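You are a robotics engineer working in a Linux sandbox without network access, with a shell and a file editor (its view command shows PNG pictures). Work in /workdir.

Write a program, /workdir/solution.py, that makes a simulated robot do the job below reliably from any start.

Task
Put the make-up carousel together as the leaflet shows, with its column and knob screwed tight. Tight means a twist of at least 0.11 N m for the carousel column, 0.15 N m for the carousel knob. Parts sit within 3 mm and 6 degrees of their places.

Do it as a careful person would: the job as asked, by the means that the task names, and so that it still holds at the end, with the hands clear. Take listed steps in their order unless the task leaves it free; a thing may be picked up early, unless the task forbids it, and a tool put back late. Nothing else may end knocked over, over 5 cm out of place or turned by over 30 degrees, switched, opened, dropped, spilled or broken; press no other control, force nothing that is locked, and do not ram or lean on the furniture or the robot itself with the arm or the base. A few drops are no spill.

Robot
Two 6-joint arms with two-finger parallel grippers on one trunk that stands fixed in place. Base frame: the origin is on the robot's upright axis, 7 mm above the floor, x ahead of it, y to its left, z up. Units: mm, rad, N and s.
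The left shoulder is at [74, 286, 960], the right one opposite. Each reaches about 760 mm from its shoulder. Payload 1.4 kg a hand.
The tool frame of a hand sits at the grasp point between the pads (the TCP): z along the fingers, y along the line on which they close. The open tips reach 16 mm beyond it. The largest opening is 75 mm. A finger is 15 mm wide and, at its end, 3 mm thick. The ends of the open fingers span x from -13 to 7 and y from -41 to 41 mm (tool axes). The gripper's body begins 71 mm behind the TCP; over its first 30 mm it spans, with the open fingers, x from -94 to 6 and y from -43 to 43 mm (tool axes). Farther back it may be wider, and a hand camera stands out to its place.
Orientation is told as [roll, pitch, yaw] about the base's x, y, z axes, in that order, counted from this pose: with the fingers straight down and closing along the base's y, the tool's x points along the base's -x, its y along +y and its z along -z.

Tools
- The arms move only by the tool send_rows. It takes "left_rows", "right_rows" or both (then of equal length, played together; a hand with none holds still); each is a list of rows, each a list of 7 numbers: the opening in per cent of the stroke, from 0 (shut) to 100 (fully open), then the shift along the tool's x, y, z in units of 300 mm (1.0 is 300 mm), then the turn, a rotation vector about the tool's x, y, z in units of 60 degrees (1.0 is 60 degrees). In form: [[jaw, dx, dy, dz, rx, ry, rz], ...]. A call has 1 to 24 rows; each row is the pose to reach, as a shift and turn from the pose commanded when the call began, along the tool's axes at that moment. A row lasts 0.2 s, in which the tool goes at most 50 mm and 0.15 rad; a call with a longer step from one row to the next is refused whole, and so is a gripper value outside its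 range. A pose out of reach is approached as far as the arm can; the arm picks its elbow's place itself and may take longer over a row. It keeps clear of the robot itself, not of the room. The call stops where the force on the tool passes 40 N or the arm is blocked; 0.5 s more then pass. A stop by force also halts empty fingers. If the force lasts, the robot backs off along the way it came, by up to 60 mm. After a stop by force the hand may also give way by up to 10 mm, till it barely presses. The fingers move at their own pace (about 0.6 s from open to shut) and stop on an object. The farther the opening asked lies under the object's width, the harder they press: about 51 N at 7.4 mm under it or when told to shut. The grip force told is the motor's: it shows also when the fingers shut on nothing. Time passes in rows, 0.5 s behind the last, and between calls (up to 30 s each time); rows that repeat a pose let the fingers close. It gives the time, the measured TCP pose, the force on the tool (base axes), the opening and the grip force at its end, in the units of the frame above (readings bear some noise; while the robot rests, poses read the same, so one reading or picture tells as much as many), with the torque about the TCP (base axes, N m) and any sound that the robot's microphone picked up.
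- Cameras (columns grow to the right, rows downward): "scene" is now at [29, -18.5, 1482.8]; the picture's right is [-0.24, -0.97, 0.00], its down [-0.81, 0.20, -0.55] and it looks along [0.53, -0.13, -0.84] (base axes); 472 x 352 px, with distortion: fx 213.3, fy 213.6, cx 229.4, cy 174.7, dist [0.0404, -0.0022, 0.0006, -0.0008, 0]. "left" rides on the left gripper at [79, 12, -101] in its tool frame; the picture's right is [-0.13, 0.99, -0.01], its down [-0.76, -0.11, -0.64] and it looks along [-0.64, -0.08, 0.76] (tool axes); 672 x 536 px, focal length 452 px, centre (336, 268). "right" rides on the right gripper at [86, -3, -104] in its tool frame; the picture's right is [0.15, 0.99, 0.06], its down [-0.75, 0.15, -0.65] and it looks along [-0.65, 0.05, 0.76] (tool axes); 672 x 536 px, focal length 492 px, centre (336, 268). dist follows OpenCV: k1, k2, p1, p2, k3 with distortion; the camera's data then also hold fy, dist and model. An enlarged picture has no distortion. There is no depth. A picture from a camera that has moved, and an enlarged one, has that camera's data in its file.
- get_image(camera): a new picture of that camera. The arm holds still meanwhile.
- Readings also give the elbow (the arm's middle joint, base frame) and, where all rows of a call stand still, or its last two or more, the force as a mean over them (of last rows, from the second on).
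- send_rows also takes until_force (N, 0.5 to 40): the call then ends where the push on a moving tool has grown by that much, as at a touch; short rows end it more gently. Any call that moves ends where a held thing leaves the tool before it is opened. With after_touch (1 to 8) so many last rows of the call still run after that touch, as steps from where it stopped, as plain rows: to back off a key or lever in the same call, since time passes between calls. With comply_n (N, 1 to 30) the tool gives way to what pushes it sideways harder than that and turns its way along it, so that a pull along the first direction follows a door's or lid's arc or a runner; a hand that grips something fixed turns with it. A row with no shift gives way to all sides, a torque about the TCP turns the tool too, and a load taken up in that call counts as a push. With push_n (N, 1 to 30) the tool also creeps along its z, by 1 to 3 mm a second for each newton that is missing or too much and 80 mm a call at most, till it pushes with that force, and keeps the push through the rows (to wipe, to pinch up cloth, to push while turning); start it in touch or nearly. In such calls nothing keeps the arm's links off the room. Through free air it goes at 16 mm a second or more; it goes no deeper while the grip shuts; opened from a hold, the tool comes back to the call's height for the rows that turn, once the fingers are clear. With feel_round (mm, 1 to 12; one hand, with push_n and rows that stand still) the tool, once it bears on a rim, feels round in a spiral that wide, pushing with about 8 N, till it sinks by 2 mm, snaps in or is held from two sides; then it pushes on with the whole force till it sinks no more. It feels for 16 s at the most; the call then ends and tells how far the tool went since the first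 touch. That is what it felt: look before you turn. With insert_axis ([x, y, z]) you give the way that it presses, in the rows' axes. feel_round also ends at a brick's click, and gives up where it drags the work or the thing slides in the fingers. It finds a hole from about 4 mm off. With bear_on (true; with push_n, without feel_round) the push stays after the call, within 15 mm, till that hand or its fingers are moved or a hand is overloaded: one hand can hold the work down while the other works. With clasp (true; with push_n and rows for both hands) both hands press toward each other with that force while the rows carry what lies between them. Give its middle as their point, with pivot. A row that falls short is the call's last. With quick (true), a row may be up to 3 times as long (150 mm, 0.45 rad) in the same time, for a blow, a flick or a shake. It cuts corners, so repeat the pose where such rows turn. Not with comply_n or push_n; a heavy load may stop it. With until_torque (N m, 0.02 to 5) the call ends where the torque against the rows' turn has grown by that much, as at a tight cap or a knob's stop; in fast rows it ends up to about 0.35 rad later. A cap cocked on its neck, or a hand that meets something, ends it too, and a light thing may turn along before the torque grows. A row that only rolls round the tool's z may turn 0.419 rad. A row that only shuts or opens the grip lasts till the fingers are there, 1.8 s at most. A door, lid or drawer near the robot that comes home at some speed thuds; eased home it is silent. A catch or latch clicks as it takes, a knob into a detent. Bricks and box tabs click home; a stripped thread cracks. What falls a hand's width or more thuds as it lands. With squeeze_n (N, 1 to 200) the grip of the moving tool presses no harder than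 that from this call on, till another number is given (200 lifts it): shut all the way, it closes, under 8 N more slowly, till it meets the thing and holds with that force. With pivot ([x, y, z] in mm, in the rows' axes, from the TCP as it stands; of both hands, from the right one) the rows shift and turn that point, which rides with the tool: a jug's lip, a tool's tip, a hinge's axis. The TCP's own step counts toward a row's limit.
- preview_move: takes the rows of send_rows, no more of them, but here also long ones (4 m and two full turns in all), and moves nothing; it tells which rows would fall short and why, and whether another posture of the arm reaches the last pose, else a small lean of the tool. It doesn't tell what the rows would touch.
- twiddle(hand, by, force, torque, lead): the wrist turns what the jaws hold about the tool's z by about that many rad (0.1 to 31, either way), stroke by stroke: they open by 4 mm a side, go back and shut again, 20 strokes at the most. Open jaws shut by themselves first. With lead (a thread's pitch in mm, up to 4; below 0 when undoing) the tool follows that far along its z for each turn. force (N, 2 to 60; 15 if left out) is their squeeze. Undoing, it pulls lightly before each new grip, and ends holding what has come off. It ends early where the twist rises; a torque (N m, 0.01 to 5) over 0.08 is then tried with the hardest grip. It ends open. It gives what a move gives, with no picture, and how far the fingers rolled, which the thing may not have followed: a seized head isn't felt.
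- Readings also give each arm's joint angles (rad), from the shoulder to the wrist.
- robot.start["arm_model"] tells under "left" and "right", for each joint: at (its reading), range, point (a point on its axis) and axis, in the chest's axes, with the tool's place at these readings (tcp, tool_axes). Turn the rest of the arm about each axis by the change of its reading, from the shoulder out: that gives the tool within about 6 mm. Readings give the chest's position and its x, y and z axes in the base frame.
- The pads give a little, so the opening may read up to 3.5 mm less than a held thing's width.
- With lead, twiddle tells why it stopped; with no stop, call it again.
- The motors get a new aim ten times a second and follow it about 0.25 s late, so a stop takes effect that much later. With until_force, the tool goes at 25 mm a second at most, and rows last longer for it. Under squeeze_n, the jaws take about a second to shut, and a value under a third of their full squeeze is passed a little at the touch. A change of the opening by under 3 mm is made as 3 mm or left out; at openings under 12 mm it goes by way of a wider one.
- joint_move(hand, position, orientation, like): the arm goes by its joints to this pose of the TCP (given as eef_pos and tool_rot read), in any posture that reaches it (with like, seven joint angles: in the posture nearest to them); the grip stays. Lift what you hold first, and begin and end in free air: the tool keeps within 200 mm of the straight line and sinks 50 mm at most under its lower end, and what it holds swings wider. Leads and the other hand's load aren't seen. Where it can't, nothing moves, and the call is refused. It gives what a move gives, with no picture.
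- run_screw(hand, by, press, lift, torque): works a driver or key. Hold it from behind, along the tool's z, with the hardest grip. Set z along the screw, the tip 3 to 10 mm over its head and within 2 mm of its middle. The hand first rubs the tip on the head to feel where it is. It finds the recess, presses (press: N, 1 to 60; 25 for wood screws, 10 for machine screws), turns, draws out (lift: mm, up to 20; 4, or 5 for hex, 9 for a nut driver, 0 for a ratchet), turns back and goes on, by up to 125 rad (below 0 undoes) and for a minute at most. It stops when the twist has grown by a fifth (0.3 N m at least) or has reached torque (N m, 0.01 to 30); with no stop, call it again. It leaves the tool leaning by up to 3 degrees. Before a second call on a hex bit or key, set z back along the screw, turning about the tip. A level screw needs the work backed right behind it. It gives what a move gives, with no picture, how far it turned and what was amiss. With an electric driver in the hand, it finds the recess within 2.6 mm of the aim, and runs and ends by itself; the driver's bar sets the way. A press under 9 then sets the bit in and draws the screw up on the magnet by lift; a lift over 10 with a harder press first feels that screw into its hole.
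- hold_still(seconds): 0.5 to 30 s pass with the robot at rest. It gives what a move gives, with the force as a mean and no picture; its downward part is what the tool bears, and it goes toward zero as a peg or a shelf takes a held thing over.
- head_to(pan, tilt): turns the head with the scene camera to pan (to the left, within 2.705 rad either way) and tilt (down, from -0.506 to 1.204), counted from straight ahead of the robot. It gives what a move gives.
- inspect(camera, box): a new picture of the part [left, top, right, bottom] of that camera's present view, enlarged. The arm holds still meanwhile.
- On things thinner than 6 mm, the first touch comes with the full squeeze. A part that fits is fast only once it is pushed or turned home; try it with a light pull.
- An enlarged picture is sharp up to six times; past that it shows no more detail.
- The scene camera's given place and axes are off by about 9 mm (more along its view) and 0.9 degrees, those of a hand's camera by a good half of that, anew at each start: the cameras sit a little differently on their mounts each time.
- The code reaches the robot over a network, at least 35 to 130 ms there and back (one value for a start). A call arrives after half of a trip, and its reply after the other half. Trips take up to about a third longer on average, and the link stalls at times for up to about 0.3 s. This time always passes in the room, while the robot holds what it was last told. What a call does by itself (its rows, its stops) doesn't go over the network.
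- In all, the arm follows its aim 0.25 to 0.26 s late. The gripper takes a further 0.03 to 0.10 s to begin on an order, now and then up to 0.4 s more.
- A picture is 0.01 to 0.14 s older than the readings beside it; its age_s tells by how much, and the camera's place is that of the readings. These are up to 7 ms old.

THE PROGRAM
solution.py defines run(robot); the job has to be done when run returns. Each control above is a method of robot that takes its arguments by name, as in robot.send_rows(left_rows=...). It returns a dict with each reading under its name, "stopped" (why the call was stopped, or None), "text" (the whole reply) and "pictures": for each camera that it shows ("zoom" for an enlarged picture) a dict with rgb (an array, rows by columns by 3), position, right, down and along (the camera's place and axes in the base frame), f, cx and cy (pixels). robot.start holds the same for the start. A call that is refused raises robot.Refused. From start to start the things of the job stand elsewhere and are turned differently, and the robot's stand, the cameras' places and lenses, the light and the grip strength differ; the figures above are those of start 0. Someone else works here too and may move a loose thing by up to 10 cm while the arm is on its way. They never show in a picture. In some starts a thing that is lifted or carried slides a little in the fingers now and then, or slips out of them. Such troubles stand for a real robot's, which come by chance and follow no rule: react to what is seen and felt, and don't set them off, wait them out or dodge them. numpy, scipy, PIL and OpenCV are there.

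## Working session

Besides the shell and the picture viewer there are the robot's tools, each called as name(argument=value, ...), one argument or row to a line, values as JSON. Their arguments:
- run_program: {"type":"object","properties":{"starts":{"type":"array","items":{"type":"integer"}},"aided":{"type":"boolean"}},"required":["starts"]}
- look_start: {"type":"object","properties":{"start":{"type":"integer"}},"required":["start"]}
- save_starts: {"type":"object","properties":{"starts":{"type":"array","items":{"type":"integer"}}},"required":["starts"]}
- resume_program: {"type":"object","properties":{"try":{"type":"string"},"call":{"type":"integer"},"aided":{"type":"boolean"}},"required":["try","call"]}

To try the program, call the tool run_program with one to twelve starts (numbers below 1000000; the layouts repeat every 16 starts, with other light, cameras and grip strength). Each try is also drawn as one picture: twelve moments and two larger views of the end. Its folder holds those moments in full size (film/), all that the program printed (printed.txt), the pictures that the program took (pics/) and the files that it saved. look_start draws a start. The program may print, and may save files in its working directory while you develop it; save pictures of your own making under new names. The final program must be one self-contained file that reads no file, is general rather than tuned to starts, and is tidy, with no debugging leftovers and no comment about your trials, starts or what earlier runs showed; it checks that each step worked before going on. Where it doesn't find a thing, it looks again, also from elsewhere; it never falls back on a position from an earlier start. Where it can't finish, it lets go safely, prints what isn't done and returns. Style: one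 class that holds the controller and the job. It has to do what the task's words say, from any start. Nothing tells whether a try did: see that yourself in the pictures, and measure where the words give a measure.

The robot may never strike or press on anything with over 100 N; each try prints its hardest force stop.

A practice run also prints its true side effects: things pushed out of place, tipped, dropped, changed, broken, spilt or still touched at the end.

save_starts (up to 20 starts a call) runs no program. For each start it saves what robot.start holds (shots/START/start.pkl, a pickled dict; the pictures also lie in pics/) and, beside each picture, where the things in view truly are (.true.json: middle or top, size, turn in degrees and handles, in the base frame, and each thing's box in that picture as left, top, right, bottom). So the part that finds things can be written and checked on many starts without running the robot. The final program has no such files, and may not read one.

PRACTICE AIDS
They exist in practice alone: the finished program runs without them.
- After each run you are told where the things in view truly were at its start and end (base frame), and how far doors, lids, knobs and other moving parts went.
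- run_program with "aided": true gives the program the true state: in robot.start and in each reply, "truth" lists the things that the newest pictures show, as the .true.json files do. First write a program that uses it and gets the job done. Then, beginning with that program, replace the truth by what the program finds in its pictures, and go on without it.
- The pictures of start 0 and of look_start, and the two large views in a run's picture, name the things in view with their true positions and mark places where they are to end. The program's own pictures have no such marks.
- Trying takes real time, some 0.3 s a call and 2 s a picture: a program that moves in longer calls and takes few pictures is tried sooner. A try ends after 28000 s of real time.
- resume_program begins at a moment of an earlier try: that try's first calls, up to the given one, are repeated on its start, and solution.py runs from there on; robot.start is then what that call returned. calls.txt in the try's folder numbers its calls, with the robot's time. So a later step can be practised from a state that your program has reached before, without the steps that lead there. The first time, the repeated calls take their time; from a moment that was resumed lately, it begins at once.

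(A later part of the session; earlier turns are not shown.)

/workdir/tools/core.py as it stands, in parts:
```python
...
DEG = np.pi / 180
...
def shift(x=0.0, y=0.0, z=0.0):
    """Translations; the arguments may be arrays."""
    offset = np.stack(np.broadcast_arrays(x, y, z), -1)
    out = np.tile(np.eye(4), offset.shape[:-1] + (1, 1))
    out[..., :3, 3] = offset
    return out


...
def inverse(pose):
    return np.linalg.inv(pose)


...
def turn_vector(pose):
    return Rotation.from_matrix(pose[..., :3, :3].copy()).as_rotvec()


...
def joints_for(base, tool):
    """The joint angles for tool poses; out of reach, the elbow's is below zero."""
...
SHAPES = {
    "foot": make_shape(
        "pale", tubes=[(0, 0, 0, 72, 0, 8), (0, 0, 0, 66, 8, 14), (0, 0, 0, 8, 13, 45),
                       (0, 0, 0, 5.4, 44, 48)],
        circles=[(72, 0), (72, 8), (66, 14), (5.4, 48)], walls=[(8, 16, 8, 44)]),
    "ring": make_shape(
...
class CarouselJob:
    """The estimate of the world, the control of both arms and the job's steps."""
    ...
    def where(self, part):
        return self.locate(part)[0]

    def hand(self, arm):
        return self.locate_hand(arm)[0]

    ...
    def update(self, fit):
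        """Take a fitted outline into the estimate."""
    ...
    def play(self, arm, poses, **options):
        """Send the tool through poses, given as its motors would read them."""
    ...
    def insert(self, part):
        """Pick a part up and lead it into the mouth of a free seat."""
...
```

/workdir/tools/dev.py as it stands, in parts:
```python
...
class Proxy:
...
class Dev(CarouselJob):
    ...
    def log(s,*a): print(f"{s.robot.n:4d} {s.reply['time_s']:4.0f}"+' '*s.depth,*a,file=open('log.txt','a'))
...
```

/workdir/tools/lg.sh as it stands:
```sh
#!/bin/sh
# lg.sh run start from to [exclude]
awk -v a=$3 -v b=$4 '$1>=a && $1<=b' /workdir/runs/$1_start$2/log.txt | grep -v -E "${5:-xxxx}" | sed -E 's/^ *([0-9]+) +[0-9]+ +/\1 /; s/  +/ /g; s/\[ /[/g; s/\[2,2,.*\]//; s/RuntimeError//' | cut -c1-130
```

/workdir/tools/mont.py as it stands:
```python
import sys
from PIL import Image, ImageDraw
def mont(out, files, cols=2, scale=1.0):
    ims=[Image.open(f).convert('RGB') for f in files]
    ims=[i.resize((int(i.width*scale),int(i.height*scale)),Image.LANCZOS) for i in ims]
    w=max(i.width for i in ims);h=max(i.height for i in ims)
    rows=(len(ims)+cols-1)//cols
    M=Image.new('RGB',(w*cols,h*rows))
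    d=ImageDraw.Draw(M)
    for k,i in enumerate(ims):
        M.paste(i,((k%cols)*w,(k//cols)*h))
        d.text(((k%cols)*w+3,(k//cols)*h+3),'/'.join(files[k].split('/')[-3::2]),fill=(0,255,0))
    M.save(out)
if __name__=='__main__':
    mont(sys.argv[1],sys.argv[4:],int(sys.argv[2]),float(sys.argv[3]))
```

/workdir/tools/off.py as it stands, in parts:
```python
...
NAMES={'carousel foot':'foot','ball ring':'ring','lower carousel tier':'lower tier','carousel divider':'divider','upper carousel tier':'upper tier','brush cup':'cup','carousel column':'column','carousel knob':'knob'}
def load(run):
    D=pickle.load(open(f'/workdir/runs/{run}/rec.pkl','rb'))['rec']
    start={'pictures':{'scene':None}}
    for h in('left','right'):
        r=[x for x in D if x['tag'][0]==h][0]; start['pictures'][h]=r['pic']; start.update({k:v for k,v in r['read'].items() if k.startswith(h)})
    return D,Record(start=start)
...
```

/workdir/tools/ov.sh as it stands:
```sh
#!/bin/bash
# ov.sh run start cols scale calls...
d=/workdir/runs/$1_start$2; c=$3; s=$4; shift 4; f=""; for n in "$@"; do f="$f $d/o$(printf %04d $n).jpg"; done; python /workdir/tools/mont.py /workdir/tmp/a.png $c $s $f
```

```bash
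cd /workdir && tools/lg.sh 017 6 48 62; sed -n '58,71p;228,242p' runs/017_start6/calls.txt | awk '{printf "%s:%s ",$1,$2}'; cat > tools/st.py <<'E'
import sys; sys.path.insert(0,'/workdir/tools')
from off import *
import glob
def state(run,start,n):
    d,v,parts=pickle.load(open(f'/workdir/runs/{run:03d}_start{start}/v{n:04d}.pkl','rb'))
    j=CarouselJob.__new__(CarouselJob)
    cps=sorted(int(f.split('cp')[-1][:-4]) for f in glob.glob(f'/workdir/runs/{run:03d}_start{start}/cp*.pkl'))
    if cps: vars(j).update(pickle.load(open(f'/workdir/runs/{run:03d}_start{start}/cp{([c for c in cps if c<=n] or cps[:1])[-1]}.pkl','rb'))[1])
    vars(j).update(d); v.image=cv2.imdecode(v.image,1).astype(np.float32)
    for p in j.parts: p.shape=SHAPES[p.kind]
    return j,v
def tw(T): return np.r_[T[:3,3],turn_vector(T)/DEG].round(1)
def truth(j,*kinds):
    return [(NAMES.get(t['name'],t['name'])[:3],t['centre'],t.get('yaw'),t.get('tilt')) for t in j.truth or [] if NAMES.get(t['name']) in kinds]
E
python - <<'E'
import sys; sys.path.insert(0,'tools')
from st import *
for n in (59,230):
    try: j,v=state(17,6,n)
    except Exception as e: print(e); continue
    a=v.arm; print(a.joints,j.reply[a.name+'_joint angles'],tw(a.read),tw(inverse(a.read)@a.aim),j.reply['text'][:300])
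for n in (186,191,209,210):
    j,v=state(17,6,n); print(n,truth(j,'foot','lower tier'),tw(j.where(j.foot)),tw(j.where(j.lower)))
E
tools/ov.sh 017 9 3 0.55 303 309 326
```

```text
53 look H foo59 rin51 low69 div77 div76 div72 div68 div70 div72 col71 upp73 kno62 cup80 cup81 cup77
53 CHECKPOINT prepare () True cpu 6
53 place_foot
53 take foot #1
53 pick foot view #2
55 reach_for left foot [-4.2 2.4 41.2] 43.15
58 look l 0.4 low71 cup81 cup78
59 look H foo61
58:85.5 59:85.6 60:91.1 61:94.1 62:94.9 63:95.7 64:96.5 65:97.4 66:98.2 67:99.2 68:100.8 69:102.2 70:103.0 71:103.7 228:281.8 229:284.0 230:284.1 231:289.7 232:290.9 233:291.6 234:292.6 235:293.6 236:294.6 237:296.3 238:297.1 239:297.9 240:298.6 241:299.4 242:300.2 Traceback (most recent call last):
  File "<stdin>", line 6, in <module>
AttributeError: 'NoneType' object has no attribute 'joints'
```

View /workdir/tmp/a.png

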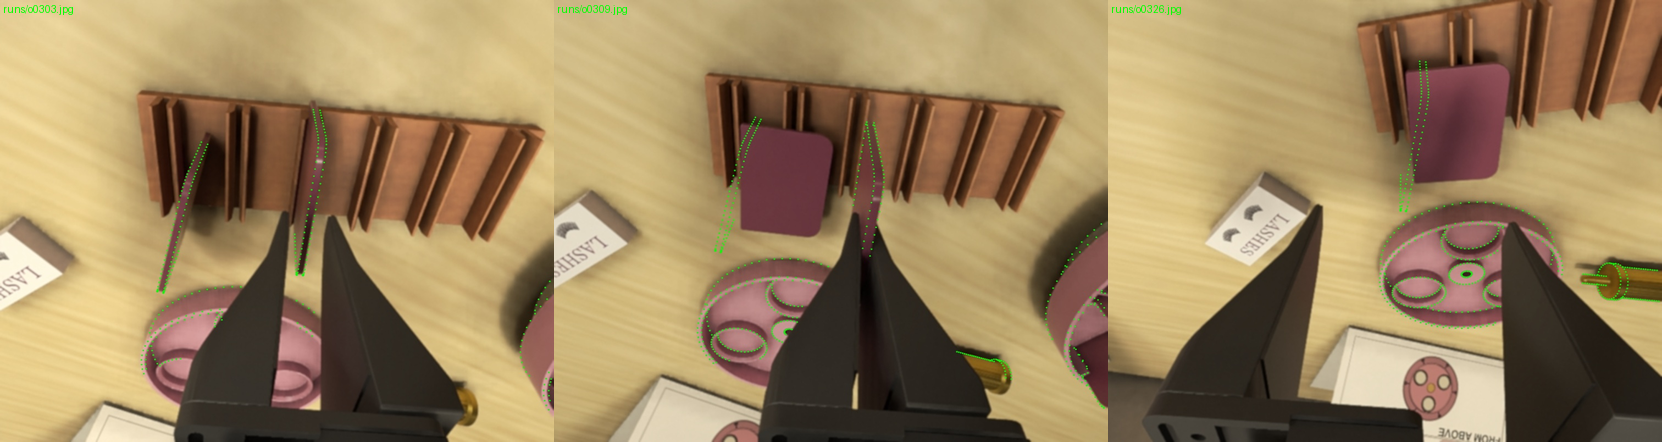

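```bash
cd /workdir && python - <<'E'
import sys; sys.path.insert(0,'tools')
from st import *
for n in (58,230):
    j,v=state(17,6,n)
    a=v.arm; print(a.joints,tw(a.read),tw(inverse(a.read)@a.aim),tw(j.hand(a)))
for n in (186,191,209,210):
    j,v=state(17,6,n); print(n,truth(j,'foot','lower tier'),tw(j.where(j.foot))[:3],tw(j.where(j.lower))[:3])
E
tools/lg.sh 017 6 176 186; tools/lg.sh 017 10 280 318 'PRINT|settled'
```

```text
[ 0.13 -0.18  2.    0.67  0.23 -1.58] [ 421.3  267.4  977.8 -112.2  105.   -47.4] [241.6  32.5 208.2 -10.9  20.  117.9] [ 410.3  264.6  241.2 -111.3  107.8  -46.4]
[ 0.16  0.36  2.43  0.15 -0.71  0.73] [ 239.3 -137.5  785.6  -39.4 -156.5  -60.8] [-141.9  224.4   39.9   26.1    3.1  -93.3] [ 226.9 -137.2   52.   -39.9 -157.9  -60. ]
186 [('foo', [464.0, -12.0, 757.0], -25.0, 0), ('low', [486.0, 7.0, 812.0], 156.0, 1)] [450.6 -11.4  -0. ] [473.    6.9  55.6]
191 [('foo', [464.0, -12.0, 757.0], -25.0, 0), ('low', [464.0, -13.0, 823.0], 150.0, 0)] [450.6 -11.4  -0.1] [450.8 -12.6  66.4]
209 [('foo', [471.0, -12.0, 757.0], -23.0, 0), ('low', [472.0, -12.0, 784.0], 153.0, 0)] [450.6 -11.4  -0.1] [450.5 -11.4  26.4]
210 [('foo', [471.0, -12.0, 757.0], -23.0, 0), ('low', [472.0, -12.0, 784.0], 153.0, 0)] [452.8 -11.4  -0.1] [457.7 -11.6  26.9]
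177 settled 4 [-0.1 -1.9 -0.5] 0.4d lag [-0. -24. 22.] room 0.58
178 look l 0.3 low68
181 settled 2 [-0.4 -0.8 -0.5] 0.3d lag [1. -23. 23.] room 0.60
182 jaw 58.3 28.6
184 look l 0.0 low*61
184 bring_over lower tier #4 54.83
186 look l 0.0 low*69
280 look H div*69 low69
284 offset insert [-0.5 3.1 22.7 0.6 -0.3 0.1]
284 wiggle right 3
285 offset insert [-0.3 3.3 22.9 0.6 -0.2 0.3]
285 wiggle right 6
286 offset insert [0.2 4.1 23.3 1.2 -0.2 0.1]
288 look r 0.2 low66 div66 div*65 div64
289 look H div*75 low69
292 look r 0.5 low64 div66 div*61 div68
293 look H div*73 low70
299 offset insert [-0.3 1.2 19.1 0.6 -0.5 -0. ]
299 wiggle right 3
300 offset insert [-1. 0.1 13.4 0.5 -0.1 0.3]
300 offset lay_on [-1. 0.1 13.4 0.5 -0.1 0.3]
301 offset lay_on [-2.1 1.3 10.3 0.7 0.1 0.3]
301 wiggle right 4
302 let_go divider [386.9 -22.3 28.6]  lower tier
307 look r 0.2 low64 div59 div!34 div56 div67 div73
307 check_seat divider right 0
308 look H low67 div!40 div64
310 look r 3.1 low67 div69 div56(11.0,22d) div67 div55 div63 cup58 cup64
310 offset sits [9.7 5.1 0.6 -2.8 0.5 -22.3]
312 look r 0.9 low51 div54 div!36 div67 cup57 cup62
314 look r 1.3 low67 div59 div49(6.9,21d) div71 div71 div!40
314 offset sits [10.8 -1.1 3.3 -2.9 -0.2 -1. ]
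317 look H low75 div66 div62(16.3,8d) div77 div71 div73 col60
317 offset sits [-5. 2.3 1. -2.6 8. -0.9]
317 RAISE ("the divider doesn't sit right")
317 recover
317 survey
```

```bash
cd /workdir && for s in 0 9 10 11; do echo == $s; grep -B1 'offset insert' runs/017_start$s/log.txt | grep -A1 settled | grep -v '^--' | sed -E 's/^ *([0-9]+) +[0-9]+ +/\1 /; s/  +/ /g; s/\[ /[/g; s/settled//; s/offset insert//' | paste - - | cut -c1-130; done; tools/lg.sh 017 11 435 545 'PRINT|look|take|pick'
```

```text
== 0
138  0 [-0.2 0.6 0.4] 0.3d lag [1. -1. -1.] room 0.47	139  [0.1 0.5 26. 0.1 0.2 0.3]
163  0 [-0.2 -0.3 0.8] 0.1d lag [6. -3. 10.] room 0.51	164  [0.1 0. 18.5 -0.4 -0. 0.1]
189  2 [0.2 0.1 0.3] 0.4d lag [-0. -1. -3.] room 0.49	190  [-1. 0.4 16. 0. 0.1 0.2]
219  2 [0.3 0.2 -0.7] 0.1d lag [1. -2. -0.] room 0.40	220  [0.7 -0.5 18.9 0.1 0.1 0. ]
253  10 [0.6 0.8 0.6] 0.5d lag [1. -1. 1.] room 0.45	254  [0.1 -0.9 21.5 0.3 0.2 -0. ]
282  2 [-0.6 0.3 -0.4] 0.4d lag [2. 2. -1.] room 0.44	283  [-0.8 -2.8 26.2 0.2 0.2 -0.2]
297  2 [-0.5 -0.1 -0.5] 0.6d lag [-0. -1. -1.] room 0.43	298  [-1.8 -0.1 17.2 -0.6 0.4 0.1]
324  3 [-0.5 0.6 -0.3] 0.3d lag [2. -0. -1.] room 0.69	325  [-1.8 -0.7 21.6 -0.3 0.5 -0. ]
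353  3 [-0.1 0.6 -0.7] 0.3d lag [0. 0. -1.] room 0.75	354  [0.2 -0.9 17.8 0.2 0.3 0.5]
385  9 [-0.5 0.6 0.3] 0.7d lag [2. 1. 6.] room 0.38	386  [0.7 -1.6 10.6 -0.7 -0. 0.5]
538  1 [0. 0.4 0.4] 0.2d lag [8. 2. 5.] room 0.55	539  [0. -0.2 18.9 0.3 -0. -0.2]
587  3 [-0.4 0.3 0.5] 0.3d lag [6. 3. -1.] room 0.33	588  [0.5 -0.5 9.4 -0.1 -0.3 -0.1]
== 9
135  6 [0.7 -0.2 0.2] 0.4d lag [1. 0. 2.] room 0.88	136  [0.9 1. 29.1 0.5 -0.1 -0.2]
165  3 [-0.2 0.1 -1.1] 0.1d lag [2. -4. 9.] room 0.36	166  [0.2 0.2 17.8 0.1 -0. -0. ]
201  10 [1.3 -0.6 0.7] 0.3d lag [-0. -0. 1.] room 0.50	202  [1.5 0.8 18.7 -0. 0.1 -0.3]
231  5 [-0. 0.3 -1.3] 0.4d lag [-1. -2. 1.] room 0.40	232  [3.7 0.5 21.9 0.6 -1. 0.4]
241  0 [-0.2 -0. -0.9] 0.3d lag [-0. 1. 3.] room 0.43	242  [0.7 0.2 15.8 0. -0.6 -0.3]
266  1 [0.1 0.3 -0.7] 0.4d lag [-1. 0. -2.] room 0.68	267  [-0. 1.4 15.7 -0.2 0. 0.1]
289  0 [-0.5 0.3 0.4] 0.2d lag [-2. -0. -2.] room 0.70	290  [0.6 -0.1 15.8 -0.2 0.3 0. ]
317  0 [0.1 -0.1 0.6] 0.3d lag [-0. 0. -3.] room 0.58	318  [0.4 0. 14.8 -0.3 0.3 0.4]
== 10
89  4 [0.3 -1. -0.4] 0.1d lag [1. 1. 1.] room 0.41	90  [-0.3 -0.1 27.2 -0.1 -0.1 -0.1]
119  4 [-0.3 -0.8 0.6] 0.5d lag [1. -4. 5.] room 0.48	120  [-0. 1.2 16.6 0.6 0.4 -0.1]
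154  1 [-0.5 1.4 -0.6] 0.3d lag [-1. -0. -1.] room 0.60	155  [-0.7 -0.3 13.7 0. -0.1 0.1]
185  6 [-0.5 1. -0. ] 0.5d lag [0. 0. 1.] room 0.63	186  [0.9 -1.2 17.2 -0.1 0.3 0.5]
210  0 [-0.3 0.4 1. ] 0.4d lag [-0. 1. -3.] room 0.61	211  [0.7 2.5 22.8 -0.2 0.1 0.3]
242  5 [-0.5 0. -1. ] 0.2d lag [2. -1. -1.] room 0.92	243  [1.9 -0.1 14.9 -0.2 0. 0.2]
270  5 [-0.7 2. -0.3] 0.5d lag [1. -0. -1.] room 0.59	271  [0.4 3. 23.1 0.4 0.4 0.2]
283  2 [-1. 0.7 0.4] 0.1d lag [1. 1. 3.] room 0.57	284  [-0.5 3.1 22.7 0.6 -0.3 0.1]
298  4 [-0.5 0.5 -0.4] 0.4d lag [1. -0. 1.] room 0.59	299  [-0.3 1.2 19.1 0.6 -0.5 -0. ]
344  1 [-0.3 -0.1 0.6] 0.7d lag [-0. 1. -0.] room 0.69	345  [-1. 3.5 20. 1.1 -0.1 0.5]
398  8 [0.6 0.6 -0. ] 0.4d lag [-0. -0. 0.] room 0.49	399  [-1.7 0.8 12.6 -0. 0.2 0.4]
434  9 [-0.4 0.5 0.3] 0.3d lag [2. -0. -0.] room 0.72	435  [0.1 3.2 22.4 0.1 -0.2 0.6]
451  5 [-0.8 -0.1 -0.8] 0.6d lag [-0. -0. -1.] room 0.74	452  [-0.4 0.9 14.8 0.8 -0.3 -0.2]
494  1 [-0.6 0.5 -0.8] 0.6d lag [1. 2. 2.] room 0.61	495  [1.6 -0.5 8.5 -0.6 -0.5 0.3]
660  1 [-0.3 -0.3 -1. ] 0.8d lag [2. 4. 3.] room 0.66	661  [0.6 0.3 15.1 0.3 -0.8 0.2]
808  2 [-0.5 0.7 -0.2] 0.4d lag [-2. 9. 55.] room 0.20	809  [0.4 0.4 6.9 -0.3 -0.2 0.1]
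== 11
126  5 [-0.2 -0.4 -0.6] 0.3d lag [2. 1. 3.] room 0.43	127  [-0.2 -0.2 28. 0.2 0.2 0. ]
157  2 [-0.3 -1.2 -0.1] 0.4d lag [2. -4. 10.] room 0.28	158  [0.3 0.7 16.4 -0.1 0.2 -0.2]
188  2 [0.1 0.1 0.1] 0.4d lag [-0. 1. -2.] room 0.47	189  [1.7 2.1 23. 0. -0.1 -0.4]
202  3 [0.5 -0.5 0. ] 0.2d lag [0. 1. -1.] room 0.36	203  [4.4 1.5 17.9 0.5 -0.2 -0.2]
227  0 [0.1 -0.4 -0.1] 0.1d lag [0. 2. -1.] room 0.61	228  [0.7 -0.8 17.5 0. 0.4 0.2]
256  2 [-0.5 -0.1 -0.9] 0.1d lag [1. 2. 0.] room 0.64	257  [-1.2 0.6 16.3 -0.1 -0.1 0. ]
283  4 [-0.2 0.5 -1.1] 0.2d lag [1. -0. 0.] room 0.58	284  [0.2 -0.4 16.8 0. -0.2 -0.2]
309  2 [-0.3 -0.4 -0.1] 0.7d lag [-1. 1. -3.] room 0.39	310  [1. 0.7 16.2 -0.3 -0.5 0.5]
347  3 [-0.3 0.3 0.8] 0.4d lag [-0. -0. -3.] room 0.29	348  [1. 0.5 15.3 -0.2 -0.2 0.2]
414  1 [-0.2 -0.7 0.6] 0.2d lag [3. 1. 3.] room 0.38	415  [2. 0.4 6.1 0.2 -0.8 -0.7]
648  4 [-0.2 0.4 -1.5] 0.2d lag [8. 0. 18.] room 0.68	649  [0.4 0.1 19.6 -0.1 -0.4 -0.1]
674  2 [-0.2 0.3 -0.7] 0.5d lag [3. 1. 11.] room 0.41	675  [1.8 -1.9 12.4 -1.3 -0.9 0.6]
438 settled 4 [-1.4 0.8 -0. ] 0.5d lag [-2. 2. 47.] room 0.00
441 settled 1 [-0.6 1. -1.8] 0.3d lag [-1. 1. 46.] room 0.08
443 settled 2 [-0.1 0.9 0.1] 0.3d lag [-2. 0. 44.] room 0.07
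444 jaw 29.5 33.3
445 sweep 2 0.11 32.8 [0. 3. -2.] 
446 sweep 18 0.07 7.1 [4. -3. -34.] 
449 sweep 21 -0.03 0.1 [1. 1. -45.] 
451 settled 2 [1. -0. 2.] 0.5d lag [-2. -1. 40.] room 0.09
452 jaw 29.5 33.1
453 sweep 2 0.1 32.4 [1. 1. -3.] 
454 sweep 18 0.04 7.5 [4. -3. -32.] 
457 sweep 21 -0.03 0.0 [1. 1. -45.] 
462 settled 5 [0.4 -0.8 -1.4] 0.7d lag [-1. 1. 44.] room 0.10
463 jaw 29.5 32.7
464 sweep 2 0.09 32.5 [1. 2. -3.] 
465 sweep 18 0.02 9.1 [5. -3. -32.] 
467 RAISE ('the right arm was stopped: stopped in row 1 (right hand): the force on the tool passed its limit at 40 N (the readings
467 recover
473 survey
481 screw column
481 reach_for left divider [30.8 -0. 40.5] 20 40
486 settled 2 [-0.5 -1.6 0.1] 0.5d lag [-3. -1. -3.] room 0.52
490 settled 1 [-1.7 -1.2 0.2] 0.5d lag [-1. 0. -4.] room 0.53
491 jaw 2.2 56.0
491 run_down right column
491 reach_for right column [2.2 -2.2 92.4] 47.70 40
495 settled 0 [0.5 0.2 -1.5] 0.3d lag [-5. -0. 47.] room -0.01
500 settled 3 [-0.4 -0.5 -1.9] 0.5d lag [-3. 0. 44.] room 0.08
501 settled 1 [0.5 0.3 1.8] 0.2d lag [-4. -0. 41.] room 0.05
502 jaw 29.2 31.7
503 sweep 2 0.08 32.5 [1. 3. -3.] 
504 sweep 17 0.08 6.3 [4. -2. -34.] 
505 RAISE ('the right arm was stopped: stopped in row 1 (right hand): the held thing left the tool; the commanded pose is now the 
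505 recover
511 survey
519 screw column
519 reach_for left divider [30.8 -0. 40.5] 20 40
522 settled 0 [-0.9 0.9 -0.7] 0.2d lag [-3. -1. -5.] room 0.53
525 settled 0 [-1.2 0.4 -0.6] 0.5d lag [-2. -1. -4.] room 0.53
526 jaw 2.2 55.6
526 run_down right column
526 reach_for right column [2.2 -2.2 92.5] 47.70 40
530 settled 0 [-0.3 0.4 -1.7] 0.3d lag [-5. 1. 47.] room 0.01
532 settled 0 [-1.2 -0.4 0.8] 0.2d lag [-4. 2. 46.] room 0.09
532 settled 0 [-1.2 -0.4 -1.6] 0.2d lag [-4. 2. 46.] room 0.09
533 jaw 29.8 33.1
534 sweep 2 0.05 33.0 [1. 3. 0.] 
535 sweep 18 0.11 9.3 [4. -1. -37.] 
538 sweep 21 -0.04 0.0 [3. 1. -45.] 
540 settled 2 [0.5 -0.9 -1.4] 0.9d lag [-4. -1. 44.] room 0.05
541 jaw 29.2 32.0
542 sweep 2 0.1 32.2 [2. 2. -1.] 
543 sweep 18 0.13 9.2 [6. -4. -30.] 
544 RAISE ('the right arm was stopped: stopped in row 1 (right hand): the held thing left the tool; the commanded pose is now the 
544 recover
```

```bash
cd /workdir && cat > solution.py <<'E'
import sys; sys.path.insert(0,'/workdir/tools')
from dev import *
class D2(Dev):
    def note(s,r):
        super().note(r)
        t=[l for l in r['text'].split('\n') if not l.startswith(('left_','right_','time','chest','head'))]
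        if t and s.robot.n>50: s.log('TEXT',t,r['stopped'],[k for k in r if not k.startswith(('left','right'))] if s.robot.n==57 else '',[a.joints for a in s.arms],[joints_for(a.base,a.aim) for a in s.arms])
        if s.robot.n==59:
            a=s.arms[0]; st=inverse(a.read)@shift(x=48*np.arange(1,12))@a.read
            s.log(s.robot.preview_move(left_rows=np.c_[np.full(11,100),st[:,:3,3]/300,np.zeros((11,3))].tolist())['text'])
            a.aim=a.read; s.play(a,shift(x=48*np.arange(1,12))@a.read); s.play(a,[a.aim]); s.robot.head_to(pan=2.5,tilt=-.4); raise KeyError
def run(robot):
    try: D2(Proxy(robot)).run()
    except KeyError: pass
E
```

```text
(no output)
```

run_program(
  starts=[6],
  aided=true,
)

```text
start 6: the program ran to its end; ended at 593 s after 519 calls; force stops 1, the hardest at 44 N; side effects: none; picture: runs/018_start6/film.png
truly, at the start (base frame, mm): carousel foot middle [530.0, -2.0, 757.0], turned -29.0 degrees; ball ring middle [728.0, 77.0, 737.0], turned 0.0 degrees; lower carousel tier middle [646.0, 286.0, 757.0], turned -75.0 degrees; carousel divider middle [468.0, -185.0, 767.0], turned 177.0 degrees; carousel divider middle [449.0, -221.0, 767.0], turned -178.0 degrees; carousel divider middle [441.0, -270.0, 767.0], turned 175.0 degrees; carousel divider middle [436.0, -293.0, 767.0], turned 178.0 degrees; carousel divider middle [430.0, -353.0, 767.0], turned 175.0 degrees; carousel divider middle [431.0, -380.0, 767.0], turned -5.0 degrees; upper carousel tier middle [741.0, -314.0, 742.0], turned 118.0 degrees; brush cup middle [452.0, 310.0, 763.0], turned 91.0 degrees; brush cup middle [470.0, 225.0, 763.0], turned 162.0 degrees; brush cup middle [397.0, 395.0, 763.0], turned 123.0 degrees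; carousel column middle [653.0, -144.0, 747.0], turned -1.0 degrees; carousel knob middle [378.0, 122.0, 746.0], turned -45.0 degrees; pink gift box right front ear middle [439.0, -617.0, 732.0], turned to -0.0 degrees (shut 90.0, open 0.0)
truly, at the end (base frame, mm): lower carousel tier middle [454.0, 0.0, 784.0], turned 148.0 degrees; carousel divider middle [467.0, -153.0, 737.0], turned 166.0 degrees; carousel divider middle [447.0, -242.0, 755.0], turned 175.0 degrees; carousel divider middle [403.0, 31.0, 789.0], turned 148.0 degrees; carousel divider middle [401.0, -28.0, 789.0], turned -152.0 degrees; carousel divider middle [452.0, -59.0, 789.0], turned -92.0 degrees; carousel divider middle [455.0, 60.0, 789.0], turned 88.0 degrees; upper carousel tier middle [741.0, -314.0, 742.0], turned 118.0 degrees; brush cup middle [452.0, 310.0, 763.0], turned 91.0 degrees; brush cup middle [470.0, 225.0, 763.0], turned 162.0 degrees; brush cup middle [397.0, 395.0, 763.0], turned 123.0 degrees; carousel column middle [653.0, -144.0, 747.0], turned -1.0 degrees; carousel knob middle [378.0, 122.0, 746.0], turned -45.0 degrees; bamboo tray middle [367.0, 771.0, 747.0], turned -44.0 degrees; pink gift box right front ear middle [439.0, -617.0, 732.0], turned to -0.0 degrees (shut 90.0, open 0.0); pink gift box right side middle [440.0, -724.0, 732.0], turned to 0.0 degrees (shut 90.0, open 0.0)
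truly, parts that move: pink gift box right front ear turns from 90 (shut) to 0 (open) degrees: -0 at the start, -0 to -0 on the way, -0 at the end; pink gift box right side turns from 90 (shut) to 0 (open) degrees: 0 at the start, 0 to 0 on the way, 0 at the end
Trouble: the right arm was stopped: stopped in row 7 (right hand): the force on the tool passed its limit at 44 N (the readings are from after the stop); the commanded pose is now the measured one.
Trouble: the foot isn't where it should be.
Trouble: the fingers missed the foot.
Trouble: the left arm was stopped: stopped in row 10 (left hand): the arm was blocked (forearm on the robot's body); the commanded pose is now the measured one.
Trouble: the divider is out of reach.
Trouble: the divider is out of reach.
Trouble: the divider is out of reach.
Trouble: the divider is out of reach.
Trouble: the divider is out of reach.
Trouble: the divider is out of reach.
Trouble: the divider is out of reach.
Trouble: the divider is out of reach.
Not done: fitting the divider, fitting the divider, fitting the column, tightening the column, fitting the upper tier, fitting the knob, tightening the knob, fitting the cup, fitting the cup, fitting the cup
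```

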